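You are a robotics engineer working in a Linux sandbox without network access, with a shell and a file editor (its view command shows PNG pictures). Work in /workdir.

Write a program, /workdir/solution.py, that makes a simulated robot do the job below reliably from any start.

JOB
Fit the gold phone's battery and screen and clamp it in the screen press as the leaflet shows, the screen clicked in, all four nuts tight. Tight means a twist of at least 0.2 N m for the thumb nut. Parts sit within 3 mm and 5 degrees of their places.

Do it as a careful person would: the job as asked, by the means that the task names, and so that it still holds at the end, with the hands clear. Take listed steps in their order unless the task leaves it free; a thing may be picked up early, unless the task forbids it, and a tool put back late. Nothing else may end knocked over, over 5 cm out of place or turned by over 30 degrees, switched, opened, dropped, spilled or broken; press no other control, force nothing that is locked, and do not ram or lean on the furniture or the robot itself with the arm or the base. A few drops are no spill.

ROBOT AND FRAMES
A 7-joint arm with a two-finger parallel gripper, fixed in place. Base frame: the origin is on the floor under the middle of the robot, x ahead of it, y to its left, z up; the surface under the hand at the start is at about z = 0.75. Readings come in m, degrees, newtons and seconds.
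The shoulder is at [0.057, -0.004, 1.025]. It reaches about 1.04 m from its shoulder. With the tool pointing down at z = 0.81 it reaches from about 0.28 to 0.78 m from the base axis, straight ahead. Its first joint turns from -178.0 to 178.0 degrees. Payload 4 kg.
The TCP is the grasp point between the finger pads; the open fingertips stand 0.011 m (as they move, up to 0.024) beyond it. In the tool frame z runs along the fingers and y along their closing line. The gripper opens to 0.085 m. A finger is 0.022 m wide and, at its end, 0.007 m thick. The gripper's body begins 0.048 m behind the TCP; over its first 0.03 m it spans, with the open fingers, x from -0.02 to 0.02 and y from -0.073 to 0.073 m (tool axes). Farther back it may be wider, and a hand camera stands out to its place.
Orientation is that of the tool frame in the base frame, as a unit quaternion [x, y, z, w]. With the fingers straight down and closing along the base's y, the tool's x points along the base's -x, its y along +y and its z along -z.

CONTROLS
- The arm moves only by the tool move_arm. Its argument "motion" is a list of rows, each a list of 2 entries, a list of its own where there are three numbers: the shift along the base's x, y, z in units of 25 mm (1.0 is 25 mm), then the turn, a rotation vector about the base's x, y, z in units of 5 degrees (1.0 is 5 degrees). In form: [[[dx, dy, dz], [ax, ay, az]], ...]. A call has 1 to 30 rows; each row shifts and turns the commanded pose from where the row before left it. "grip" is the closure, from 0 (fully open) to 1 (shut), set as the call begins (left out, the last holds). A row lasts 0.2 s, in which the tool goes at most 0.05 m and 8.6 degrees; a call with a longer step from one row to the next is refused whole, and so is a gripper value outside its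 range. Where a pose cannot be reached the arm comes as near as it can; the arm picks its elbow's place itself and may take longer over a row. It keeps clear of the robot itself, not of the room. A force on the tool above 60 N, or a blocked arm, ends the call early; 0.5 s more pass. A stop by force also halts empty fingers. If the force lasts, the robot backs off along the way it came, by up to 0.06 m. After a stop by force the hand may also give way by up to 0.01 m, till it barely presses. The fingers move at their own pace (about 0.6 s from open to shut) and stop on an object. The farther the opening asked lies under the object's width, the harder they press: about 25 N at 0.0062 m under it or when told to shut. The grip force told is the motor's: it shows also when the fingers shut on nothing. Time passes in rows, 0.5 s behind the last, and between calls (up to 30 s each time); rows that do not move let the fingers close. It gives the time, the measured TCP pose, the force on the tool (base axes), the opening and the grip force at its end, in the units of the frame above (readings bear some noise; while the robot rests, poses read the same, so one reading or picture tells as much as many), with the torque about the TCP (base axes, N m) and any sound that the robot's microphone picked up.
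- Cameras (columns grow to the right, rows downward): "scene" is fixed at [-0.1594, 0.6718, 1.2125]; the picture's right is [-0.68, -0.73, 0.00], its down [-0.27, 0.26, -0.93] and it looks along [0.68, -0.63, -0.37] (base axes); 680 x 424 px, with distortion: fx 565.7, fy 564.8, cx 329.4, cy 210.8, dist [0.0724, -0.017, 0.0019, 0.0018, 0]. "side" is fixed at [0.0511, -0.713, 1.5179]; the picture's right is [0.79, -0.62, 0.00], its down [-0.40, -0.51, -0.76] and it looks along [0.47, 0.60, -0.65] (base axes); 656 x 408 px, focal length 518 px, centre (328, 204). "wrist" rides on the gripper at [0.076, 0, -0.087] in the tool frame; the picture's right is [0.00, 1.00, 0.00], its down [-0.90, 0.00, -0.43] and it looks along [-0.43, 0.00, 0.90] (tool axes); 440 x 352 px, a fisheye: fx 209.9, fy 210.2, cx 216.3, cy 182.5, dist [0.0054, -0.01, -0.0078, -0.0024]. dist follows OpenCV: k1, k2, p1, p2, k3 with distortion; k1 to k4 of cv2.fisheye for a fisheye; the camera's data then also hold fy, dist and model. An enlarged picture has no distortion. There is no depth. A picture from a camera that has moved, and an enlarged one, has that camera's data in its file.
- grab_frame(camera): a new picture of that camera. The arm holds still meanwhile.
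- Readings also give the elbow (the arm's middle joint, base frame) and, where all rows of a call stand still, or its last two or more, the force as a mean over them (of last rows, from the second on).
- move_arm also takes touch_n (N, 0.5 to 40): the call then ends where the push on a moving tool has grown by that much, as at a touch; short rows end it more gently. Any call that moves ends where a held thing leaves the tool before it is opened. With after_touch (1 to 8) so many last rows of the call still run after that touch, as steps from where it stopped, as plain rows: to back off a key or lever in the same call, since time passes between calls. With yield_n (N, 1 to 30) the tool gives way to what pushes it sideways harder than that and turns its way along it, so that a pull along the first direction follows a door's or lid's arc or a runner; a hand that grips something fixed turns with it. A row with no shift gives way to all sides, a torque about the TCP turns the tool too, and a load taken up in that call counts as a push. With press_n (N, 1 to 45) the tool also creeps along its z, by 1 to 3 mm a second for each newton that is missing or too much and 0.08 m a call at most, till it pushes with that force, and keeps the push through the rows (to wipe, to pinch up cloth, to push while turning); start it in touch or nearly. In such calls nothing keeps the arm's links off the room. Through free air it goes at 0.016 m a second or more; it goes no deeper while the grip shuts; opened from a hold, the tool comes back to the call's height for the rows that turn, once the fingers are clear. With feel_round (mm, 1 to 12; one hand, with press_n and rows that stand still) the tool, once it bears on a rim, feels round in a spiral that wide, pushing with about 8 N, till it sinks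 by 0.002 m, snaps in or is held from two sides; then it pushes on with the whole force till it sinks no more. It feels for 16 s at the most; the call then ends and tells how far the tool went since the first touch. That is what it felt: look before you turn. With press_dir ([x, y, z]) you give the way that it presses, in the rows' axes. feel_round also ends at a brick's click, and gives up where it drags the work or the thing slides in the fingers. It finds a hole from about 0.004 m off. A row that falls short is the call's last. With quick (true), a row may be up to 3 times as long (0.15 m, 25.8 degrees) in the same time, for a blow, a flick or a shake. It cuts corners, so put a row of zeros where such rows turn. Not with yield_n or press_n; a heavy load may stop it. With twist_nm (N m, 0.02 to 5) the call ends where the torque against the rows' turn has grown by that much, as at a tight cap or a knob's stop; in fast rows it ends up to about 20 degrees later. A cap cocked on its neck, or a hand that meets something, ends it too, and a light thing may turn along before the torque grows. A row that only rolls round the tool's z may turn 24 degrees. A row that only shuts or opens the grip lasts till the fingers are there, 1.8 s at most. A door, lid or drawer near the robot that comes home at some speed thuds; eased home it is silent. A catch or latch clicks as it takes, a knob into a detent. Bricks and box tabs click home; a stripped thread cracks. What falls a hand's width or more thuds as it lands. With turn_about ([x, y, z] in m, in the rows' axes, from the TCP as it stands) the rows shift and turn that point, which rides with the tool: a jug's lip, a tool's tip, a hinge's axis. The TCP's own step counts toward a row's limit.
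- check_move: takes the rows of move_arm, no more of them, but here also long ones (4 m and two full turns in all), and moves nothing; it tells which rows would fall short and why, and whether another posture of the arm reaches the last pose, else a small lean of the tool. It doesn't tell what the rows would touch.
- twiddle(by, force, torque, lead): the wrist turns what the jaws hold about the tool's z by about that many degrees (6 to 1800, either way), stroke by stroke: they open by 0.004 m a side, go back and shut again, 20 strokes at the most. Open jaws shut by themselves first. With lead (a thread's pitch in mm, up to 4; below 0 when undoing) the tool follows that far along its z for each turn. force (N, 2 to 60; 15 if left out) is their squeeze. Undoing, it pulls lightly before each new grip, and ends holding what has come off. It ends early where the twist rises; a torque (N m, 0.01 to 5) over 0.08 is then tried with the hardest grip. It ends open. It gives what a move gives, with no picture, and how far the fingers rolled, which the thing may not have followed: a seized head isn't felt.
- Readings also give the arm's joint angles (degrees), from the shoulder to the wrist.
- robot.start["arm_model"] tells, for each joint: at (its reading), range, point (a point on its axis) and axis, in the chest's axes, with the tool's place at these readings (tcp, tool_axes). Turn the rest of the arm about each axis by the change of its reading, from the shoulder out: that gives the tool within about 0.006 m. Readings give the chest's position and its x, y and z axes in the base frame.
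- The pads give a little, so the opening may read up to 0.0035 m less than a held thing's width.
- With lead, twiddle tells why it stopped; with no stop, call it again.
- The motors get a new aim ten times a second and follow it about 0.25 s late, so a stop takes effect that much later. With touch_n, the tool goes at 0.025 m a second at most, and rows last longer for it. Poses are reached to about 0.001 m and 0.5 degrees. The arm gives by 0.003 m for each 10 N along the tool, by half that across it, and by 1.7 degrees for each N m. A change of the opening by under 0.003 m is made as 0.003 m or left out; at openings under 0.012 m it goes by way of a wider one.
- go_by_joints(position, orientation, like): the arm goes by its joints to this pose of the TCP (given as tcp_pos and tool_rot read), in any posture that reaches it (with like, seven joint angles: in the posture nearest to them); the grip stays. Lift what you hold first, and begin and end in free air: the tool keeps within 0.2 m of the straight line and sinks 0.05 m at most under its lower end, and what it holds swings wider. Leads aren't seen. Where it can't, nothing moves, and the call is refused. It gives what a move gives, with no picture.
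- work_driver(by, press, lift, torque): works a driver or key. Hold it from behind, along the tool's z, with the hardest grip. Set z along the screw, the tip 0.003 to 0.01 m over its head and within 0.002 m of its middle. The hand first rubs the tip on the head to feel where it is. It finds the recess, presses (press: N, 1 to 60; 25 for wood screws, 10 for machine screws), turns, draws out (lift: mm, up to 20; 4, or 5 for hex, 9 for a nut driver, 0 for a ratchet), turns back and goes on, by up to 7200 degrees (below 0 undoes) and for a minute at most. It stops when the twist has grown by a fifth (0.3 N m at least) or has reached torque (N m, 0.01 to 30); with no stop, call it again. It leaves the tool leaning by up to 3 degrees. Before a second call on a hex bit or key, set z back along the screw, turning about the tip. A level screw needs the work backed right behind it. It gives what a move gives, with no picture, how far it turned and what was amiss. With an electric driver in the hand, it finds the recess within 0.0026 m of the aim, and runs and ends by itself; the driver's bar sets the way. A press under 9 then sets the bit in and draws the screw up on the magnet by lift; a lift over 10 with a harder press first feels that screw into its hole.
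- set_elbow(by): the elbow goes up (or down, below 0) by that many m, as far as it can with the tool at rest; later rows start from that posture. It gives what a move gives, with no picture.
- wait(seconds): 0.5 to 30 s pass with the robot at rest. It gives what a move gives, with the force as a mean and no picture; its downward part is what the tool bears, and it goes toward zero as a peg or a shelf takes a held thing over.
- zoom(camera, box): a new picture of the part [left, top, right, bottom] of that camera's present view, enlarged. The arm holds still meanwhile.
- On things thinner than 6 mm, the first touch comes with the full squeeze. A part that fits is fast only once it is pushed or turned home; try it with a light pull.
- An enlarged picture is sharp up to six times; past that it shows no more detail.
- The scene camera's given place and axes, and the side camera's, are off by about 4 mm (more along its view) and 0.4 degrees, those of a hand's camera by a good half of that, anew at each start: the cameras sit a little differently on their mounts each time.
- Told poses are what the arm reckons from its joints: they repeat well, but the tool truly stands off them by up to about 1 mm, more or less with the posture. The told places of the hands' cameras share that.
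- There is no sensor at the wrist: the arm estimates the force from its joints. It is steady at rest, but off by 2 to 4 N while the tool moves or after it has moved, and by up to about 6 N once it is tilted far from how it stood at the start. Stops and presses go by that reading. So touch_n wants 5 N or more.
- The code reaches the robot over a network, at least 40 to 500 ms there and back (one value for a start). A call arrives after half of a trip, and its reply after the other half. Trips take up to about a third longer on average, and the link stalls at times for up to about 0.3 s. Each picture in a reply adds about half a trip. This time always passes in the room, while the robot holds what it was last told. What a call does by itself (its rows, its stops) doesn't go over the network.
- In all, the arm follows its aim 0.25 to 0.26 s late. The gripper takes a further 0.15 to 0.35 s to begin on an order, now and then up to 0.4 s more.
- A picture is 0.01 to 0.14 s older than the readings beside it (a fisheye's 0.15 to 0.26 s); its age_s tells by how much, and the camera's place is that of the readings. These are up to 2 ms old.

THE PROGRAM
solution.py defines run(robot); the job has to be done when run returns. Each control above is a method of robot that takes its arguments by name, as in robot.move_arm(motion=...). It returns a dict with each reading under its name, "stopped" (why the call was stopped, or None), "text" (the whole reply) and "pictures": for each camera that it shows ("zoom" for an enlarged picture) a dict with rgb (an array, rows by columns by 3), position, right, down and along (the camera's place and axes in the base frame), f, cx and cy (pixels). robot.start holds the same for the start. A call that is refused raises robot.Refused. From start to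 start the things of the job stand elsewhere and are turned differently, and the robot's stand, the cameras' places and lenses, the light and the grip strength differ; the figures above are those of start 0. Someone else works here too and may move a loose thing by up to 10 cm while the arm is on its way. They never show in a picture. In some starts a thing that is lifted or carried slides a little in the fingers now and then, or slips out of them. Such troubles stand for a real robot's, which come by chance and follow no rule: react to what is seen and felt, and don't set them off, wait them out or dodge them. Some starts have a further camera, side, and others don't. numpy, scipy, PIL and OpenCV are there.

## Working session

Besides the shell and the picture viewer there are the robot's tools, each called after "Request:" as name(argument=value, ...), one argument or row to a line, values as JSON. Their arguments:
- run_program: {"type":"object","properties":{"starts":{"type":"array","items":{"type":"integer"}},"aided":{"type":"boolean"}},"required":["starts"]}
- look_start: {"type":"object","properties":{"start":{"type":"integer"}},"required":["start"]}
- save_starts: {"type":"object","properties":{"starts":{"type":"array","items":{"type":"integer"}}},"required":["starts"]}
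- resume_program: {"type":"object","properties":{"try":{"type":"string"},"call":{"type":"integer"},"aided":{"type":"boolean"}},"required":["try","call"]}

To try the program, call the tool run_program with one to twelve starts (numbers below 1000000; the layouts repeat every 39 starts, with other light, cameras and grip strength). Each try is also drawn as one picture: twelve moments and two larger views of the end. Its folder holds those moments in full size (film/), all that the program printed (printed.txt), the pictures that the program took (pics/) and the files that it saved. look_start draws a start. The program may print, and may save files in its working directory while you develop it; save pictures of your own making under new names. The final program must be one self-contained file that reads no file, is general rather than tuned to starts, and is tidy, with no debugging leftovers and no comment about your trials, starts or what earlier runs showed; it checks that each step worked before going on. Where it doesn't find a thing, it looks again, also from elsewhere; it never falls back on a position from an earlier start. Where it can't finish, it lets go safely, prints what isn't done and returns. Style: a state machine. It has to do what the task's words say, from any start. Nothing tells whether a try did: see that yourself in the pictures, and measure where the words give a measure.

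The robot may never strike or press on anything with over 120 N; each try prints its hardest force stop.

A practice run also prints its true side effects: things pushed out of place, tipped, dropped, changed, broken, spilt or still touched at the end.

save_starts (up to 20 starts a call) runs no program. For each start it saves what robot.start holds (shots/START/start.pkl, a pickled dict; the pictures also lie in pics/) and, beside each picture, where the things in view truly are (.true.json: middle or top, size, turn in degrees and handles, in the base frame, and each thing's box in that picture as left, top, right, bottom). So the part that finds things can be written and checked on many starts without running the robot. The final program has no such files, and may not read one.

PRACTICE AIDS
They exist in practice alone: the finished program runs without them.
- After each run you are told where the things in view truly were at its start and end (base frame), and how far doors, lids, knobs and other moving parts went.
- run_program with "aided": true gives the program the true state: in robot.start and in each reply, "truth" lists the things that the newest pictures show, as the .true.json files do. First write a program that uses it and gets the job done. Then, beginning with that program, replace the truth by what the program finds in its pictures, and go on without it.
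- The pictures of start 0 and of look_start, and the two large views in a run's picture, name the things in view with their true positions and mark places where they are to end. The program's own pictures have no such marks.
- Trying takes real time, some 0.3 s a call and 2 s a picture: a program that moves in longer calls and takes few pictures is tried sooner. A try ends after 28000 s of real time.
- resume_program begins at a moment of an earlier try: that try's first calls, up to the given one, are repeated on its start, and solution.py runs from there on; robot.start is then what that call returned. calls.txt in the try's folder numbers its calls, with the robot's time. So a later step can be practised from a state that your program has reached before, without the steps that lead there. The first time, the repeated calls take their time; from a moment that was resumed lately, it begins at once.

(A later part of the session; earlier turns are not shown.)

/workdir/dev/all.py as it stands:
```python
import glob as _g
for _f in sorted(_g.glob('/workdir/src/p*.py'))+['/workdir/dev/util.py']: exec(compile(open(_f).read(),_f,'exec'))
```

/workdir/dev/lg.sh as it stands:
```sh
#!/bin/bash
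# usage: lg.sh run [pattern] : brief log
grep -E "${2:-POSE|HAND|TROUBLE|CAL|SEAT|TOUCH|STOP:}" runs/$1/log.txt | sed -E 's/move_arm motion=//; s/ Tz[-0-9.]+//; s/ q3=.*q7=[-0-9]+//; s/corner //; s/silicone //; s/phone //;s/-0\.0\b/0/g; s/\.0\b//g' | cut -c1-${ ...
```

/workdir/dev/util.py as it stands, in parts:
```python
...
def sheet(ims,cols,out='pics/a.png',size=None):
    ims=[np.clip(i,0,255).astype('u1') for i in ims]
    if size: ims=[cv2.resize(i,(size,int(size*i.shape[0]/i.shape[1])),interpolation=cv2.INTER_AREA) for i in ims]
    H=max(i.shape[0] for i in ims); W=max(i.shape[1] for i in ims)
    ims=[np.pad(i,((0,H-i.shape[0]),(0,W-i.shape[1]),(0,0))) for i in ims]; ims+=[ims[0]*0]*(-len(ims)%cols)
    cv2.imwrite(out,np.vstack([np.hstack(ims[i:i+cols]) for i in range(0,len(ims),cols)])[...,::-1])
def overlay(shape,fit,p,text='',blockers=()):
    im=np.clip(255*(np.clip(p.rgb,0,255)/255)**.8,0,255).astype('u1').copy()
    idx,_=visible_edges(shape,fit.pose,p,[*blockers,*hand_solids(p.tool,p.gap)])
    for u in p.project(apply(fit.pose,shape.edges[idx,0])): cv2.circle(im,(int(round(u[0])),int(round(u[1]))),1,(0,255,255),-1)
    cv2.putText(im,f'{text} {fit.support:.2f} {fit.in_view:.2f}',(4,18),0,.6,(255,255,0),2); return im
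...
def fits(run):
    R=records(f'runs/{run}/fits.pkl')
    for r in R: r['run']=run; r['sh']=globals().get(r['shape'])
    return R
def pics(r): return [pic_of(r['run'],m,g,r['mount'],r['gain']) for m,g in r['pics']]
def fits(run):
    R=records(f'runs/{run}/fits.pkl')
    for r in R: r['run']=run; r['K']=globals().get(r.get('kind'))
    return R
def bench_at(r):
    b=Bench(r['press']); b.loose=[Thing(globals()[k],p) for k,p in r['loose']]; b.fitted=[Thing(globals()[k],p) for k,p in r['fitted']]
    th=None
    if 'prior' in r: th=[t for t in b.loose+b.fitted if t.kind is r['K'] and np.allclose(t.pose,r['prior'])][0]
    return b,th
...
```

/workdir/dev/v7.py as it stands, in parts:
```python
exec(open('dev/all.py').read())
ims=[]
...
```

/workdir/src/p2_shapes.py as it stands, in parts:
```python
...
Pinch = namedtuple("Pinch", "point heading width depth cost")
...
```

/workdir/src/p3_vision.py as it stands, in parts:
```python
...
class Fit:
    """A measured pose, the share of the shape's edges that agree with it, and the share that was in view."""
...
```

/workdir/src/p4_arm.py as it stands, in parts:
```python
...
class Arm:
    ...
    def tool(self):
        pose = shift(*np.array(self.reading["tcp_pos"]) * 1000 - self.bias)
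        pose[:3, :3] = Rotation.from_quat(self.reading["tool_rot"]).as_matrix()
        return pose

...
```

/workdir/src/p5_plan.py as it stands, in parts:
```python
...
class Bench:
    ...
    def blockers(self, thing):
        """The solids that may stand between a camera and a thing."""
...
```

Request:
run_program(
  starts=[0,1,2,3,4,6,7,12],
  aided=true,
)

```text
start 0: the program ran to its end; ended at 2760 s after 1411 calls; force stops 0; side effects: none; picture: runs/016_start0/film.png
truly, at the start (base frame, m): corner stop middle [0.489, 0.321, 0.765], turned 130.0 degrees; corner stop middle [0.417, -0.015, 0.762], turned 16.0 degrees; corner stop middle [0.683, 0.056, 0.762], turned -142.0 degrees; corner stop middle [0.475, 0.016, 0.762], turned -90.0 degrees; silicone pad middle [0.506, 0.185, 0.763], turned -90.0 degrees; phone body middle [0.594, 0.185, 0.765], turned -90.0 degrees; slim battery middle [0.676, 0.185, 0.763], turned -90.0 degrees; rubber cushion middle [0.522, -0.23, 0.764], turned -90.0 degrees; pressure plate middle [0.61, -0.23, 0.765], turned -90.0 degrees; clamp bar middle [0.406, -0.353, 0.759], turned -134.0 degrees; clamp bar middle [0.712, -0.385, 0.758], turned -129.0 degrees; phone screen middle [0.436, -0.23, 0.762], turned -90.0 degrees; thumb nut middle [0.579, 0.341, 0.758], turned -51.0 degrees; thumb nut middle [0.476, -0.074, 0.758], turned 59.0 degrees; thumb nut middle [0.379, 0.318, 0.758], turned 15.0 degrees; thumb nut middle [0.65, 0.256, 0.761], turned 176.0 degrees
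truly, at the end (base frame, m): corner stop middle [0.556, -0.085, 0.776], turned -1.0 degrees; corner stop middle [0.555, 0.035, 0.776], turned -90.0 degrees; corner stop middle [0.611, 0.035, 0.776], turned -179.0 degrees; corner stop middle [0.611, -0.084, 0.776], turned 90.0 degrees; silicone pad middle [0.583, -0.025, 0.766], turned -90.0 degrees; phone body middle [0.583, -0.025, 0.772], turned -90.0 degrees; slim battery middle [0.576, -0.033, 0.772], turned -90.0 degrees; rubber cushion middle [0.583, -0.025, 0.78], turned -90.0 degrees; pressure plate middle [0.583, -0.025, 0.787], turned -90.0 degrees; clamp bar middle [0.583, 0.004, 0.797], turned -90.0 degrees; clamp bar middle [0.583, -0.053, 0.797], turned 90.0 degrees; phone screen middle [0.583, -0.025, 0.775], turned -89.0 degrees; thumb nut middle [0.535, -0.053, 0.812], turned 98.0 degrees; thumb nut middle [0.631, 0.003, 0.811], turned -47.0 degrees; thumb nut middle [0.535, 0.003, 0.811], turned -113.0 degrees; thumb nut middle [0.631, -0.053, 0.811], turned 126.0 degrees
The phone is assembled and clamped, and all four nuts are tight.

start 1: the program ran to its end; ended at 439 s after 267 calls; force stops 0; side effects: none; picture: runs/016_start1/film.png
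truly, at the start (base frame, m): corner stop middle [0.49, 0.227, 0.765], turned 0.0 degrees; corner stop middle [0.444, 0.02, 0.762], turned -25.0 degrees; corner stop middle [0.621, -0.055, 0.762], turned 43.0 degrees; corner stop middle [0.344, 0.092, 0.765], turned -101.0 degrees; silicone pad middle [0.456, 0.135, 0.763], turned -90.0 degrees; phone body middle [0.544, 0.135, 0.765], turned -90.0 degrees; slim battery middle [0.626, 0.135, 0.763], turned -90.0 degrees; rubber cushion middle [0.472, -0.28, 0.764], turned -90.0 degrees; pressure plate middle [0.56, -0.28, 0.765], turned -90.0 degrees; clamp bar middle [0.408, -0.078, 0.756], turned 161.0 degrees; clamp bar middle [0.623, -0.401, 0.759], turned -111.0 degrees; phone screen middle [0.386, -0.28, 0.762], turned -90.0 degrees; thumb nut middle [0.575, 0.237, 0.761], turned 114.0 degrees; thumb nut middle [0.347, 0.022, 0.758], turned 164.0 degrees; thumb nut middle [0.615, 0.018, 0.758], turned -150.0 degrees; thumb nut middle [0.539, 0.039, 0.758], turned -171.0 degrees
truly, at the end (base frame, m): corner stop middle [0.493, 0.226, 0.765], turned 1.0 degrees; corner stop middle [0.415, 0.011, 0.762], turned -22.0 degrees; corner stop middle [0.657, 0.036, 0.762], turned -90.0 degrees; corner stop middle [0.406, 0.074, 0.765], turned -119.0 degrees; silicone pad middle [0.457, 0.135, 0.763], turned -86.0 degrees; phone body middle [0.547, 0.135, 0.765], turned -89.0 degrees; slim battery middle [0.63, 0.136, 0.763], turned -89.0 degrees; rubber cushion middle [0.472, -0.28, 0.764], turned -90.0 degrees; pressure plate middle [0.56, -0.28, 0.765], turned -90.0 degrees; clamp bar middle [0.405, -0.077, 0.756], turned 166.0 degrees; clamp bar middle [0.623, -0.401, 0.759], turned -111.0 degrees; phone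 screen middle [0.386, -0.28, 0.762], turned -90.0 degrees; thumb nut middle [0.577, 0.237, 0.761], turned 115.0 degrees; thumb nut middle [0.347, 0.022, 0.758], turned 164.0 degrees; thumb nut middle [0.615, 0.018, 0.758], turned -150.0 degrees; thumb nut middle [0.539, 0.039, 0.758], turned -171.0 degrees
solution.py:1314: UserWarning: Gimbal lock detected. Setting third angle to zero since it is not possible to uniquely determine all angles.
  fit = find_pose(self.bench, thing, pictures)
Not done: fit corner stop, fit corner stop, fit corner stop, fit corne

start 2: the program ran to its end; ended at 590 s after 418 calls; force stops 0; side effects: none; picture: runs/016_start2/film.png
truly, at the start (base frame, m): corner stop middle [0.467, -0.119, 0.762], turned 97.0 degrees; corner stop middle [0.548, -0.096, 0.762], turned 33.0 degrees; corner stop middle [0.433, 0.116, 0.762], turned -1.0 degrees; corner stop middle [0.5, -0.247, 0.762], turned -114.0 degrees; silicone pad middle [0.556, 0.035, 0.763], turned -90.0 degrees; phone body middle [0.644, 0.035, 0.765], turned -90.0 degrees; slim battery middle [0.726, 0.035, 0.763], turned -90.0 degrees; rubber cushion middle [0.556, -0.371, 0.764], turned -87.0 degrees; pressure plate middle [0.644, -0.366, 0.765], turned -87.0 degrees; clamp bar middle [0.702, -0.501, 0.759], turned -49.0 degrees; clamp bar middle [0.708, -0.338, 0.759], turned 12.0 degrees; phone screen middle [0.47, -0.375, 0.762], turned -87.0 degrees; thumb nut middle [0.421, 0.04, 0.758], turned 151.0 degrees; thumb nut middle [0.428, 0.171, 0.758], turned -39.0 degrees; thumb nut middle [0.8, 0.111, 0.758], turned -74.0 degrees; thumb nut middle [0.554, 0.182, 0.76], turned 118.0 degrees
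truly, at the end (base frame, m): corner stop middle [0.467, -0.119, 0.762], turned 97.0 degrees; corner stop middle [0.548, -0.096, 0.762], turned 33.0 degrees; corner stop middle [0.433, 0.116, 0.762], turned -1.0 degrees; corner stop middle [0.5, -0.253, 0.762], turned -117.0 degrees; silicone pad middle [0.556, 0.035, 0.763], turned -90.0 degrees; phone body middle [0.644, 0.035, 0.765], turned -90.0 degrees; slim battery middle [0.726, 0.035, 0.763], turned -90.0 degrees; rubber cushion middle [0.556, -0.371, 0.764], turned -87.0 degrees; pressure plate middle [0.644, -0.366, 0.765], turned -87.0 degrees; clamp bar middle [0.633, -0.147, 0.77], turned -90.0 degrees; clamp bar middle [0.504, -0.214, 0.756], turned 51.0 degrees; phone screen middle [0.47, -0.375, 0.762], turned -87.0 degrees; thumb nut middle [0.421, 0.04, 0.758], turned 151.0 degrees; thumb nut middle [0.428, 0.171, 0.758], turned -39.0 degrees; thumb nut middle [0.8, 0.111, 0.758], turned -74.0 degrees; thumb nut middle [0.554, 0.182, 0.76], turned 118.0 degrees
Not done: fit clamp bar, fit thumb nut, run down thumb nut, fit thumb

start 3: the program ran to its end; ended at 1772 s after 1073 calls; force stops 0; side effects: none; picture: runs/016_start3/film.png
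truly, at the start (base frame, m): corner stop middle [0.437, -0.146, 0.762], turned -137.0 degrees; corner stop middle [0.393, -0.024, 0.765], turned 11.0 degrees; corner stop middle [0.477, -0.21, 0.762], turned -59.0 degrees; corner stop middle [0.401, -0.236, 0.762], turned -89.0 degrees; silicone pad middle [0.495, 0.039, 0.763], turned -89.0 degrees; phone body middle [0.583, 0.04, 0.765], turned -89.0 degrees; slim battery middle [0.665, 0.041, 0.763], turned -89.0 degrees; rubber cushion middle [0.522, -0.38, 0.764], turned -90.0 degrees; pressure plate middle [0.61, -0.38, 0.765], turned -90.0 degrees; clamp bar middle [0.489, -0.538, 0.758], turned 165.0 degrees; clamp bar middle [0.685, -0.526, 0.759], turned -142.0 degrees; phone screen middle [0.436, -0.38, 0.762], turned -90.0 degrees; thumb nut middle [0.688, -0.106, 0.758], turned -4.0 degrees; thumb nut middle [0.415, -0.073, 0.758], turned 74.0 degrees; thumb nut middle [0.682, 0.175, 0.761], turned -72.0 degrees; thumb nut middle [0.578, -0.062, 0.758], turned 0.0 degrees
truly, at the end (base frame, m): corner stop middle [0.611, -0.234, 0.776], turned 90.0 degrees; corner stop middle [0.556, -0.115, 0.776], turned -90.0 degrees; corner stop middle [0.611, -0.115, 0.776], turned -178.0 degrees; corner stop middle [0.556, -0.235, 0.776], turned -1.0 degrees; silicone pad middle [0.583, -0.175, 0.766], turned -90.0 degrees; phone body middle [0.584, -0.175, 0.773], turned -90.0 degrees; slim battery middle [0.577, -0.184, 0.772], turned -90.0 degrees; rubber cushion middle [0.583, -0.175, 0.78], turned -90.0 degrees; pressure plate middle [0.584, -0.175, 0.788], turned -90.0 degrees; clamp bar middle [0.583, -0.202, 0.798], turned -90.0 degrees; clamp bar middle [0.584, -0.147, 0.798], turned 90.0 degrees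; phone screen middle [0.584, -0.175, 0.776], turned -90.0 degrees; thumb nut middle [0.631, -0.147, 0.814], turned -73.0 degrees; thumb nut middle [0.535, -0.147, 0.817], turned 83.0 degrees; thumb nut middle [0.479, -0.067, 0.758], turned 166.0 degrees; thumb nut middle [0.631, -0.203, 0.814], turned 52.0 degrees
Not done: fit thumb nut, run down thumb nut, fit thumb nut, run down t

start 4: the program ran to its end; ended at 954 s after 646 calls; force stops 0; side effects: none; picture: runs/016_start4/film.png
truly, at the start (base frame, m): corner stop middle [0.372, 0.265, 0.762], turned -76.0 degrees; corner stop middle [0.392, 0.015, 0.762], turned -10.0 degrees; corner stop middle [0.461, -0.147, 0.762], turned 122.0 degrees; corner stop middle [0.398, -0.125, 0.762], turned 152.0 degrees; silicone pad middle [0.506, 0.135, 0.763], turned -90.0 degrees; phone body middle [0.594, 0.135, 0.765], turned -90.0 degrees; slim battery middle [0.676, 0.135, 0.763], turned -90.0 degrees; rubber cushion middle [0.519, -0.285, 0.764], turned -91.0 degrees; pressure plate middle [0.607, -0.286, 0.765], turned -91.0 degrees; clamp bar middle [0.502, -0.42, 0.759], turned 27.0 degrees; clamp bar middle [0.678, -0.448, 0.758], turned 152.0 degrees; phone screen middle [0.433, -0.283, 0.762], turned -91.0 degrees; thumb nut middle [0.384, 0.168, 0.758], turned -59.0 degrees; thumb nut middle [0.437, -0.049, 0.758], turned 78.0 degrees; thumb nut middle [0.464, 0.272, 0.761], turned 74.0 degrees; thumb nut middle [0.708, 0.211, 0.761], turned -36.0 degrees
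truly, at the end (base frame, m): corner stop middle [0.372, 0.265, 0.762], turned -76.0 degrees; corner stop middle [0.392, 0.015, 0.762], turned -10.0 degrees; corner stop middle [0.461, -0.147, 0.762], turned 122.0 degrees; corner stop middle [0.398, -0.125, 0.762], turned 152.0 degrees; silicone pad middle [0.584, -0.075, 0.766], turned -90.0 degrees; phone body middle [0.583, -0.075, 0.773], turned -90.0 degrees; slim battery middle [0.576, -0.082, 0.773], turned -90.0 degrees; rubber cushion middle [0.519, -0.285, 0.764], turned -91.0 degrees; pressure plate middle [0.607, -0.286, 0.765], turned -91.0 degrees; clamp bar middle [0.502, -0.42, 0.759], turned 27.0 degrees; clamp bar middle [0.678, -0.448, 0.758], turned 152.0 degrees; phone screen middle [0.459, -0.247, 0.761], turned -91.0 degrees; thumb nut middle [0.384, 0.168, 0.758], turned -59.0 degrees; thumb nut middle [0.429, -0.048, 0.762], turned -14.0 degrees; thumb nut middle [0.464, 0.272, 0.761], turned 74.0 degrees; thumb nut middle [0.708, 0.211, 0.761], turned -36.0 degrees
Not done: fit screen, click in screen, fit cushion, fit pressure plate

start 6: the program ran to its end; ended at 1899 s after 1188 calls; force stops 0; side effects: none; picture: runs/016_start6/film.png
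truly, at the start (base frame, m): corner stop middle [0.51, 0.065, 0.762], turned 142.0 degrees; corner stop middle [0.808, 0.325, 0.765], turned 80.0 degrees; corner stop middle [0.732, 0.298, 0.765], turned -12.0 degrees; corner stop middle [0.544, -0.013, 0.762], turned 64.0 degrees; silicone pad middle [0.606, 0.185, 0.763], turned -90.0 degrees; phone body middle [0.694, 0.185, 0.765], turned -90.0 degrees; slim battery middle [0.776, 0.185, 0.763], turned -90.0 degrees; rubber cushion middle [0.615, -0.232, 0.764], turned -91.0 degrees; pressure plate middle [0.703, -0.233, 0.765], turned -91.0 degrees; clamp bar middle [0.534, -0.343, 0.759], turned 68.0 degrees; clamp bar middle [0.784, -0.361, 0.759], turned 142.0 degrees; phone screen middle [0.529, -0.231, 0.762], turned -91.0 degrees; thumb nut middle [0.468, 0.286, 0.758], turned 73.0 degrees; thumb nut middle [0.769, 0.096, 0.761], turned -38.0 degrees; thumb nut middle [0.562, 0.061, 0.758], turned -24.0 degrees; thumb nut middle [0.54, 0.131, 0.761], turned -157.0 degrees
truly, at the end (base frame, m): corner stop middle [0.711, -0.084, 0.776], turned 90.0 degrees; corner stop middle [0.655, -0.084, 0.776], turned 1.0 degrees; corner stop middle [0.655, 0.035, 0.776], turned -90.0 degrees; corner stop middle [0.711, 0.035, 0.776], turned 180.0 degrees; silicone pad middle [0.683, -0.025, 0.766], turned -90.0 degrees; phone body middle [0.683, -0.025, 0.773], turned -90.0 degrees; slim battery middle [0.676, -0.033, 0.772], turned -90.0 degrees; rubber cushion middle [0.683, -0.024, 0.78], turned -90.0 degrees; pressure plate middle [0.683, -0.025, 0.788], turned -90.0 degrees; clamp bar middle [0.684, 0.003, 0.798], turned 90.0 degrees; clamp bar middle [0.684, -0.053, 0.798], turned -90.0 degrees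; phone screen middle [0.683, -0.025, 0.776], turned -90.0 degrees; thumb nut middle [0.635, 0.003, 0.834], turned 115.0 degrees; thumb nut middle [0.731, 0.003, 0.814], turned -39.0 degrees; thumb nut middle [0.731, -0.053, 0.814], turned -10.0 degrees; thumb nut middle [0.635, 0.003, 0.818], turned 115.0 degrees
Not done: fit thumb nut, run down thumb nut, fit thumb nut, run down t

start 7: the program ran to its end; ended at 1860 s after 1141 calls; force stops 0; side effects: none; picture: runs/016_start7/film.png
truly, at the start (base frame, m): corner stop middle [0.678, 0.19, 0.763], turned 78.0 degrees; corner stop middle [0.623, 0.167, 0.765], turned -8.0 degrees; corner stop middle [0.556, -0.168, 0.762], turned 60.0 degrees; corner stop middle [0.5, -0.127, 0.762], turned 121.0 degrees; silicone pad middle [0.606, 0.035, 0.763], turned -90.0 degrees; phone body middle [0.694, 0.035, 0.765], turned -90.0 degrees; slim battery middle [0.776, 0.035, 0.763], turned -90.0 degrees; rubber cushion middle [0.612, -0.362, 0.764], turned -92.0 degrees; pressure plate middle [0.7, -0.366, 0.765], turned -92.0 degrees; clamp bar middle [0.523, -0.493, 0.759], turned -176.0 degrees; clamp bar middle [0.757, -0.53, 0.758], turned 12.0 degrees; phone screen middle [0.526, -0.359, 0.762], turned -92.0 degrees; thumb nut middle [0.476, 0.138, 0.758], turned 43.0 degrees; thumb nut middle [0.701, -0.06, 0.758], turned 64.0 degrees; thumb nut middle [0.535, 0.205, 0.758], turned 77.0 degrees; thumb nut middle [0.777, -0.115, 0.758], turned 91.0 degrees
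truly, at the end (base frame, m): corner stop middle [0.678, 0.19, 0.763], turned 78.0 degrees; corner stop middle [0.623, 0.167, 0.765], turned -8.0 degrees; corner stop middle [0.554, -0.163, 0.762], turned 60.0 degrees; corner stop middle [0.5, -0.127, 0.762], turned 121.0 degrees; silicone pad middle [0.606, 0.035, 0.763], turned -90.0 degrees; phone body middle [0.685, 0.035, 0.765], turned -92.0 degrees; slim battery middle [0.776, 0.035, 0.763], turned -90.0 degrees; rubber cushion middle [0.612, -0.363, 0.764], turned -92.0 degrees; pressure plate middle [0.7, -0.366, 0.765], turned -92.0 degrees; clamp bar middle [0.683, -0.147, 0.77], turned 90.0 degrees; clamp bar middle [0.683, -0.203, 0.77], turned -90.0 degrees; phone screen middle [0.526, -0.359, 0.762], turned -92.0 degrees; thumb nut middle [0.731, -0.147, 0.814], turned 104.0 degrees; thumb nut middle [0.635, -0.147, 0.814], turned 79.0 degrees; thumb nut middle [0.731, -0.203, 0.814], turned -45.0 degrees; thumb nut middle [0.601, -0.168, 0.758], turned 106.0 degrees
Not done: fit thumb nut, run down thumb nut

start 12: the program ran to its end; ended at 2499 s after 1348 calls; force stops 0; side effects: none; picture: runs/016_start12/film.png
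truly, at the start (base frame, m): corner stop middle [0.67, 0.084, 0.765], turned -173.0 degrees; corner stop middle [0.54, -0.15, 0.762], turned 30.0 degrees; corner stop middle [0.426, 0.089, 0.762], turned -57.0 degrees; corner stop middle [0.501, -0.288, 0.762], turned 147.0 degrees; silicone pad middle [0.556, -0.015, 0.763], turned -90.0 degrees; phone body middle [0.644, -0.015, 0.765], turned -90.0 degrees; slim battery middle [0.726, -0.015, 0.763], turned -90.0 degrees; rubber cushion middle [0.566, -0.434, 0.764], turned -89.0 degrees; pressure plate middle [0.654, -0.433, 0.765], turned -89.0 degrees; clamp bar middle [0.59, -0.577, 0.759], turned 151.0 degrees; clamp bar middle [0.719, -0.604, 0.758], turned 149.0 degrees; phone screen middle [0.48, -0.436, 0.762], turned -89.0 degrees; thumb nut middle [0.438, -0.206, 0.758], turned 19.0 degrees; thumb nut middle [0.725, 0.136, 0.758], turned 6.0 degrees; thumb nut middle [0.706, -0.102, 0.759], turned 112.0 degrees; thumb nut middle [0.485, 0.134, 0.761], turned -22.0 degrees
truly, at the end (base frame, m): corner stop middle [0.606, -0.165, 0.776], turned -89.0 degrees; corner stop middle [0.661, -0.165, 0.776], turned 180.0 degrees; corner stop middle [0.606, -0.284, 0.776], turned 0.0 degrees; corner stop middle [0.661, -0.284, 0.776], turned 90.0 degrees; silicone pad middle [0.633, -0.225, 0.766], turned -90.0 degrees; phone body middle [0.633, -0.224, 0.773], turned -90.0 degrees; slim battery middle [0.626, -0.232, 0.772], turned -90.0 degrees; rubber cushion middle [0.634, -0.225, 0.78], turned -90.0 degrees; pressure plate middle [0.633, -0.225, 0.788], turned -90.0 degrees; clamp bar middle [0.634, -0.197, 0.798], turned -90.0 degrees; clamp bar middle [0.634, -0.253, 0.798], turned 90.0 degrees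; phone screen middle [0.633, -0.224, 0.776], turned -90.0 degrees; thumb nut middle [0.681, -0.253, 0.814], turned 71.0 degrees; thumb nut middle [0.653, 0.086, 0.761], turned -30.0 degrees; thumb nut middle [0.681, -0.197, 0.814], turned -44.0 degrees; thumb nut middle [0.585, -0.197, 0.817], turned -91.0 degrees
Not done: fit thumb nut, run down thumb nut, fit thumb nut, run down t
```

```bash
cd /workdir
for s in 0 3 6 12 7; do echo "--$s"; grep TROUBLE runs/016_start$s/log.txt | cut -c12-90 | uniq -c; done; dev/lg.sh 016_start3 '.' 135 | awk '/== insert fit thumb nut \[17\]/{f=1} f' | grep -vE 'wait|zoom|SPOT|grab' | head -32
```

```text
--0
      2 in pick a move was stopped in row 4: the held thing left the tool
      1 in try_again the thumb nut does not go into its place
      1 in inspect the thumb nut is not seen where it was expected
      1 in pick a move was stopped in row 4: the held thing left the tool
--3
      1 in plan the battery cannot be grasped where it lies
      1 in pick a move was stopped in row 4: the held thing left the tool
      1 in carry the thumb nut sits badly in the fingers
      1 in try_again the thumb nut does not go into its place
      1 in pick a move was stopped in row 4: the held thing left the tool
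--6
      1 in pick a move was stopped in row 4: the held thing left the tool
      2 in try_again the thumb nut does not go into its place
      1 in carry the thumb nut sits badly in the fingers
--12
      1 in carry a move was stopped in row 8: the held thing left the tool
      1 in insert a move was stopped in row 1: the held thing left the tool
      2 in pick a move was stopped in row 4: the held thing left the tool
--7
      2 in carry synthetic drop
      1 in inspect the thumb nut is not seen where it was expected
      1 in carry synthetic drop
      1 in plan the thumb nut cannot be grasped where it lies
      1 in inspect the thumb nut is not seen where it was expected
      1 in pick the fingers met something on their way to the thumb nut
      1 in carry synthetic drop
      2 in inspect the thumb nut is not seen where it was expected
      1 in plan the thumb nut cannot be grasped where it lies
      1 in carry synthetic drop
      1 in inspect the thumb nut is not seen where it was expected
      1 in pick the fingers met something on their way to the thumb nut
      3 in inspect the thumb nut is not seen where it was expected
      1 in plan the thumb nut cannot be grasped where it lies
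      1 in inspect the thumb nut is not seen where it was expected
== insert fit thumb nut [17] after #834
  SEAT (28.9 48.1 73.8|0 0 8)
#835 2 t1378.7 (28.3 48.7 80.8|0 0.2 7.7) F[0.3, 0.6, 0.1] g25.9/25.8  
#838 4 t1382.6 (29.2 48.1 81.1|0.1 0.1 8.3) F[0.5, 0.6, 1.4] g25.9/25.9  
#841 9 touch_n=6 t1387.4 (28.8 48.1 73.9|0.1 0.1 8.2) F[-0.3, 0.3, 1.5] g25.9/25.5 STOP:stopped in row 9: TOUCH 
== start_thread fit thumb nut [17] after #841
#842 4 t1388.9 (28.8 48.1 73.9|0 0.2 8.2) F[0.4, 0, 4.4] g25.9/25.6  
#843 30 turn_about=[0, 0, -0.03] t1395.5 (27.8 48.6 73.4|0.3 0.1 128.4) F[2.1, 0.3, 4.7] g25.9/26.2  
#845 4 t1398.1 (27.8 48.6 73.4|0.3 0.1 128.3) F[1.6, 0, 1.1] g25.9/25.6  
#846 12 touch_n=6 t1399.8 (27.8 48.6 73.4|0.3 0.1 128.3) F[0.9, 0.4, 0.1] g25.9/25.8 STOP:stopped in row 5: TOUCH 
== release fit thumb nut [17] after #846
#847 1 grip=0.63 t1401.3 (27.8 48.6 73.4|-0.1 -0.1 128.3) F[0.9, 0.7, 0.1] g31.8/0  
#848 4 t1402.7 (27.6 48.7 108.8|0 -0.1 128.3) F[1.5, -1.3, -0.1] g31.8/0  
== inspect fit thumb nut [17] after #848
#849 1 grip=0 t1404.2 (27.5 48.9 108.6|-0.1 -0.1 127.8) F[2.1, -0.7, 0] g85.1/0  
#850 set_elbow by=0.3 t1406.8 (27.1 49 108.5|-0.1 -0.1 127.9) F[0.2, -0.6, -1.8] g85.1/0.1  ['out of reach, approached as far as the ar
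#851 2 t1408.1 (32.3 26.4 102.6|0.1 0.1 132.9) F[-0.5, -0.1, 0] g85.1/0  
#855 4 t1412 (133.4 16.8 103.1|0.2 0.2 132.9) F[1.4, -0.9, 0.3] g85.1/0.1  
  POSE thumb nut prior (28 48 45.5|0 0 8) -> (28.3 49 45.3|-4.7 -0.3 151.8) 0.76 1.00 1.3s
== plan fit thumb nut [17] after #858
  GRASP ('(0 0 28.8|0 0 0)', Pinch(point=(0, 0, 11), heading=0, width=25.5, depth=6, cost=0), np.float64(39.5), True)
== pick fit thumb nut [17] after #858
#859 1 grip=0.54 t1417.5 (133 16.8 103.1|0.1 0.1 132.8) F[1.3, -0.7, 0.3] g39.6/0  
#860 4 t1419 (25.7 44.1 115.7|-4.1 -2.7 121.7) F[1.3, -0.3, 0.8] g39.6/0.1  
#863 9 touch_n=8 t1422.8 (27.5 46.3 74.2|-4 -2.7 121.7) F[0.7, 0.1, 0.6] g39.6/0.2  
#867 1 grip=1 t1427.4 (27.4 46.3 74.6|-4 -2.7 121.7) F[0.6, 0.2, 0.9] g25.9/25.9  
#868 4 t1428.6 (27.1 46.5 114.4|-3.9 -2.6 121.7) F[0.7, 1.5, 0.6] g0/20.7 STOP:stopped in row 4: the held thing left the tool 
!! TROUBLE in pick a move was stopped in row 4: the held thing left the tool
== recover fit thumb nut [17] after #868
#870 1 grip=0.93 t1431 (27.1 46.4 114.3|-4 -2.7 121.7) F[0.5, 1.7, 0.5] g5.9/0  
#871 4 t1432.4 (26 44.7 149.9|-4 -2.7 121.7) F[0.4, 0.4, 0.6] g5.9/0  
== survey fit thumb nut [17] after #871
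```

```bash
cd /workdir && for s in 0 6 12; do echo "--$s"; dev/lg.sh 016_start$s 'POSE|HAND|TROUBLE|SEAT|== (start_thread|try_again|run_down)|twiddle|feel_round' 400 | awk '/POSE thumb/{f=1} f' | sed -E 's/thumb nut//; s/ prior \([^)]*\) ->//; s/ after.*//; s/ lead=1 torque=0.3 force=20 t[0-9.]+//; s/ press_n.*-1\] t[0-9.]+/ FR/; s/ F\[.*\] g[0-9.\/]+//; s/stopped in row [0-9]+//; s/ 1.00 .*//' | grep -v SEAT| cut -c1-105 | head -$([ $s = 0 ] && echo 52 || echo 13); done
```

```text
--0
  POSE  (-49 106.8 -14.1|-1.5 3.1 93.5) 0.79
  HAND  (-1.3 0 -0.7|0 2 0)
== start_thread fit  [13]
  POSE  (28 -47.9 44.7|0.4 -1.5 20.4) 0.77
== run_down run down  [14]
#744 twiddle by=1080 (27.8 -47.2 70.9|0.1 0.9 80)  ['fingers rolled: 980', 'strokes: 6']
  POSE  (281.2 -67.5 -11.7|3.4 2.3 177.6) 0.75
  HAND  (-0.9 0 0|0 2.1 0)
== start_thread fit  [15]
  POSE  (-28 -47.4 44.6|0.3 -2.9 38.3) 0.78
== run_down run down  [16]
#807 twiddle by=1080 (-28.3 -47.6 72|-0.3 0.5 74.7)  ['fingers rolled: 980', 'strokes: 6']
  POSE  (366.3 3.5 -14.2|0.7 3.7 143.6) 0.81
  HAND  (-0.9 0 -0.4|0 2 0)
== start_thread fit  [17]
  POSE  (27.8 49 44.8|4.9 -0.6 5.5) 0.76
!! TROUBLE in pick a move was : the held thing left the tool
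  POSE  (343.9 203.4 -14.1|-2 -4.6 -7.2) 0.82 0.72 0.9s
  HAND  (-0.4 0 -0.7|0 -4.1 0)
#932 5 FR (27.5 45.4 85.3|0.2 3.5 24.4)  ['the tool went since the first touch: [0.0016, 0.0008, 0.0005]'
== try_again fit  [17]
  HAND  (-4.4 0 0|0 0 0)
#946 5 FR (30.8 53 85.3|-0.3 4.4 25.9)  ['the tool went since the first touch: [-0.0031, 0, 0.0003]']
== try_again fit  [17]
  HAND  (-0.3 0 0|0 0 0)
#958 5 FR (30.1 50.8 85.2|-0.5 4.5 25.6)  ['the tool went since the first touch: [-0.0012, -0.0012, 0.000
== try_again fit  [17]
!! TROUBLE in try_again the  does not go into its place
  HAND  (0.3 0 0|0 0 0)
  POSE  (45.2 111.8 -14.4|-3.7 2.2 70.5) 0.81
  HAND  (-2.2 0 -0.1|0 1.7 0)
== start_thread fit  [17]
  POSE  (27.8 48.6 44.9|1.3 3.1 -70.6) 0.75
== run_down run down  [18]
#1029 twiddle by=1080 (28.1 48.6 71.2|0 -0.1 59.9)  ['fingers rolled: 1000', 'strokes: 6']
  POSE  (323.6 212.2 9|56.1 0.4 0.5) 0.13
!! TROUBLE in inspect the  is not seen where it was expected
  POSE  (65.9 92.2 -2|-88.1 79.3 -84.3) 0.80
!! TROUBLE in pick a move was : the held thing left the tool
  POSE  (80 90.6 -1.8|88.1 -74.8 29) 0.83
  HAND  None
  POSE  (31.4 158.7 -8.5|17.8 47.4 17.3) 0.75
  HAND  (-1.4 0 -1.8|0 0.2 0)
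== start_thread fit  [19]
  POSE  (-27.7 48.1 44.8|0.8 1.2 -166.9) 0.76
== run_down run down  [20]
#1202 twiddle by=1080 (-28.2 48 72.3|0.5 0.5 53.6)  ['fingers rolled: 1000', 'strokes: 6']
#1215 twiddle by=280 (27.9 -47.7 70.4|-0.3 -0.1 -119.5)  ['fingers rolled: 280', 'strokes: 3']
#1223 twiddle by=280 (-27.9 48.6 71.9|-0.1 0.1 53.5)  ['fingers rolled: 280', 'strokes: 2']
#1237 twiddle by=280 (-28.3 -47.5 71.2|0.1 0.1 -125.6)  ['fingers rolled: 280', 'strokes: 3']
#1244 twiddle by=280 (27.6 47.9 70.2|0.1 -0.2 60.1)  ['fingers rolled: 280', 'strokes: 2']
#1253 twiddle by=280 (27.9 -47.8 69.5|-0.6 0 -120.3)  ['fingers rolled: 280', 'strokes: 3']
--6
  POSE  (126.6 -87.4 -7.4|-20.1 -47.5 13.7) 0.81
  HAND  (-0.1 0 0|0 0 0)
  POSE  (29.6 109.1 -13.7|0 -2 -17.3) 0.78
  HAND  (-0.3 0 0|0 0 0)
== start_thread fit  [13]
  POSE  (27.7 -48.6 45.3|-1.5 4 29.6) 0.75
== run_down run down  [14]
#788 twiddle by=1080 (28.2 -48.3 70.9|-0.4 -0.1 100.2)  ['fingers rolled: 960', 'strokes: 6']
  POSE  (85.3 120.5 -13.8|2.8 0.4 141.6) 0.79
  HAND  (-0.3 0 0|0 0 0)
== start_thread fit  [15]
  POSE  (-27.5 -48.1 45.2|0.9 -0.8 -20) 0.77
== run_down run down  [16]
--12
  POSE  (124.6 -73.9 -12.2|-7.9 -12.2 14.9) 0.77
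!! TROUBLE in pick a move was : the held thing left the tool
  POSE  (80.3 -109.8 -8.4|6 -49.6 81) 0.81
  HAND  (-0.4 0 0|0 0 0)
  POSE  (-45.3 113.1 -8.4|-3.6 50.3 -31.6) 0.76
  HAND  None
  POSE  (-12.4 107.5 -13.7|-1.1 -4.8 -99.7) 0.77
  HAND  (-1.6 0 -0.8|0 2.9 0)
== start_thread fit  [13]
  POSE  (27.5 -48 45|3.7 -0.5 121.8) 0.79
== run_down run down  [14]
#1046 twiddle by=1080 (27.8 -48.2 70.9|0 0.5 81.6)  ['fingers rolled: 960', 'strokes: 6']
  POSE  (-49.4 180.7 -14.1|3.2 -1.9 136.3) 0.82
```

```bash
cd /workdir && cat > dev/v8.py <<'E'
# overlays: v8.py cols size run:n ...
exec(open('dev/all.py').read())
ims=[]
for a in sys.argv[3:]:
    run,n=a.split(':'); run=run.replace('s','_start'); r=min([r for r in fits(run) if r['tag'] in('pose','hand')],key=lambda r:abs(r['n']-int(n))); b,th=bench_at(r)
    for p in pics(r):
        pose=r['pose'] if r['tag']=='pose' else p.tool@(r['seen'] if r['seen'] is not None else r['in_tool'])
        ims.append(overlay(r['K'].shape,Fit(pose,r.get('support',0),r.get('in_view',0)),p,str(r['n']),b.blockers(th) if th else []))
sheet(ims,int(sys.argv[1]),size=int(sys.argv[2]))
E
grep -B1 -E 'POSE thumb|HAND thumb' runs/016_start12/log.txt | grep -oE '^#[0-9]+' | head -7 | tr '\n' ' '; rm -f pics/a.png; python dev/v8.py 4 350 $(grep -B1 -E 'POSE thumb|HAND thumb' runs/016_start12/log.txt | grep -oE '^#[0-9]+' | sed -n '1p;4,7p' | sed 's/#/016s12:/')
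```

```text
#901 #948 #961 #976 #988 #1001 #1015 
```

View /workdir/pics/a.png

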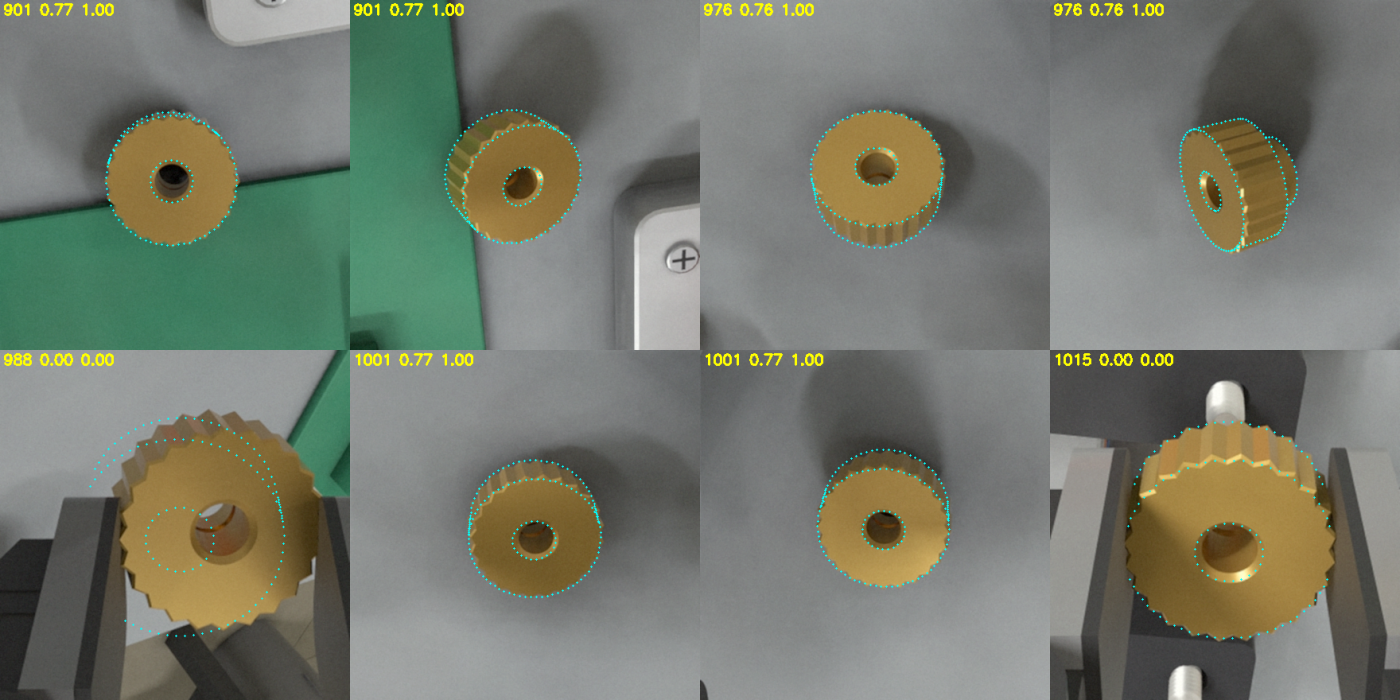

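```bash
cd /workdir && cat > dev/ev.sh <<'E'
#!/bin/bash
# usage: ev.sh run start-pattern lines [extra pattern] : events only
dev/lg.sh $1 "POSE|HAND|TROUBLE|GRASP|== (park|try_again)|feel_round|$2${4:+|$4}" 400 | awk "/$2/{f=1} f" | sed -E 's/thumb //; s/clamp //; s/ prior \([^)]*\) ->//; s/ after.*//; s/ lead=1 torque=0.3 force=20 t[0-9.]+//; s/ press_n.*-1\] t[0-9.]+/ FR/; s/ t[0-9.]+ \(/ (/; s/stopped in row [0-9]+//; s/ [0-9.]+s$//; s/Pinch.point=//; s/, heading.*cost=[0-9.]+.//; s/np.float64//; s/, /,/g' | cut -c1-115 | head -$3
E
chmod +x dev/ev.sh; dev/ev.sh 016_start12 'POSE thumb' 9 'grip=1|touch_n=8'; echo; dev/ev.sh 016_start2 'POSE clamp' 36;  echo; dev/ev.sh 016_start1 'POSE stop' 22
```

```text
  POSE nut (124.6 -73.9 -12.2|-7.9 -12.2 14.9) 0.77 1.00
  GRASP ('(0.1 0 29.2|0 0 0)',(0,0,11),(39.5),True)
#907 9 touch_n=8 (117.6 -71.5 15|-0.7 -14.5 -16.1) F[0.3,0.5,0] g39.6/0  
#910 1 grip=1 (117.5 -71.5 15.4|-0.7 -14.5 -16.1) F[0.2,0.7,-0.2] g24.8/26.3  
!! TROUBLE in pick a move was : the held thing left the tool
  POSE nut (80.3 -109.8 -8.4|6 -49.6 81) 0.81 1.00
  GRASP ('(-16.2 0 18.2|0 -66 0)',(0,0,11),(39.5),np.False_)
#954 9 touch_n=8 (81.8 -114 16|-3.9 -16 -93.4) F[0,-0.7,-0.4] g39.6/0.1  
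#957 1 grip=1 (81.9 -113.7 16|-4.3 -16.2 -93.3) F[-0.2,-0.3,-0.1] g25.6/26.2  

  POSE bar (-163.1 -74.9 -10.8|0.8 0 11.6) 0.92 1.00
  GRASP ('(2.2 0 27.1|0 -6 180)',(0,0,6),(32),np.False_)
== park fit bar [12]
  HAND bar (0.6 0 0|0 0 0)
  POSE bar (-27.2 130.6 15.9|-38.6 -21.1 34.3) 0.20 0.96
!! TROUBLE in inspect the bar is not seen where it was expected
  POSE bar (-39.3 129.1 -13.8|-0.8 -0.1 50.7) 0.96 1.00
  GRASP ('(0 0 27.2|0 0 180)',(0,0,6),(32),True)
!! TROUBLE in pick the fingers met something on their way to the bar
  POSE bar (-325.7 -68.9 -10.6|1 0.1 -48.7) 0.94 1.00
  GRASP ('(-12.5 0 26.9|0 36 180)',(0,0,6),(44.75695187700235),np.False_)
== park fit bar [12]
  HAND bar (-1.3 0 0|0 0 -0.4)
  POSE bar (-179.6 79.4 3.5|-0.4 0.2 -60) 0.88 1.00
  GRASP ('(0 0 27.2|0 0 180)',(0,0,6),(32),True)
  HAND bar (-0.3 0 0|0 0 -0.1)
  POSE bar (28.1 0.1 0.1|-0.4 0 90.1) 0.96 0.80
  POSE bar (-39.3 129.2 -14|0.3 0.2 50.8) 0.90 1.00
  GRASP ('(0 0 27.2|0 0 180)',(0,0,6),(32),True)
!! TROUBLE in pick the fingers met something on their way to the bar
  POSE bar (-39.4 129.4 -13.7|0.5 0 50.7) 0.94 1.00
  GRASP ('(0 0 27.2|0 0 180)',(0,0,6),(32),True)
!! TROUBLE in pick the fingers met something on their way to the bar
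  POSE bar (-39.2 129.2 -13.5|-0.2 0 50.7) 0.93 1.00
  GRASP ('(0 0 27.2|0 0 180)',(0,0,6),(32),True)
!! TROUBLE in pick the fingers met something on their way to the bar
  POSE bar (-39.2 129.3 -13.6|-0.5 0.1 50.7) 0.97 1.00
  GRASP ('(0 0 27.2|0 0 180)',(0,0,6),(32),True)
!! TROUBLE in pick the fingers met something on their way to the bar
  POSE bar (-39.5 129.3 -13.7|0.4 -0.2 50.7) 0.96 1.00
  GRASP ('(0 0 27.2|0 0 180)',(0,0,6),(32),True)

  POSE stop (20.4 -88.1 -13.3|0 0 -46.4) 0.92 1.00
  GRASP ('(0 -8 29.6|0 0 -90)',(0,-8,15),(42),True)
!! TROUBLE in carry synthetic drop
  POSE stop (110.8 -123.6 10.3|179.9 -0.2 -179.5) 0.82 0.89
  GRASP None
!! TROUBLE in plan the stop cannot be grasped where it lies
  POSE stop (95 89.6 -13.3|0.1 0.2 -114.3) 0.90 1.00
  GRASP ('(-8 0 29.6|0 0 0)',(-8,0,15),(42),False)
== park fit stop [18]
  HAND stop (-0.8 0 0|0 0 0)
  POSE stop (59.7 113.9 10.9|-179.8 0.1 152.2) 0.56 1.00
  GRASP ('(3.8 0 0.4|-180 54 -180)',(-8,0,15),(42),np.False_)
== park fit stop [18]
  HAND stop None
  POSE stop (72.9 123.1 11.6|-176.2 1.6 165.9) 0.31 1.00
!! TROUBLE in inspect the stop is not seen where it was expected
  POSE stop (166.6 186.7 -10.4|9.3 1.8 169.2) 0.88 1.00
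  GRASP ('(-9.5 0 29.5|0 6 180)',(-8,0,15),(42),np.False_)
== park fit stop [18]
  HAND stop (0.7 0 0|0 0 0)
  POSE stop (148.5 127.3 -10.4|0.2 -0.3 150.8) 0.76 1.00
  GRASP ('(0 -8 29.6|0 0 90)',(0,-8,15),(42),True)
```

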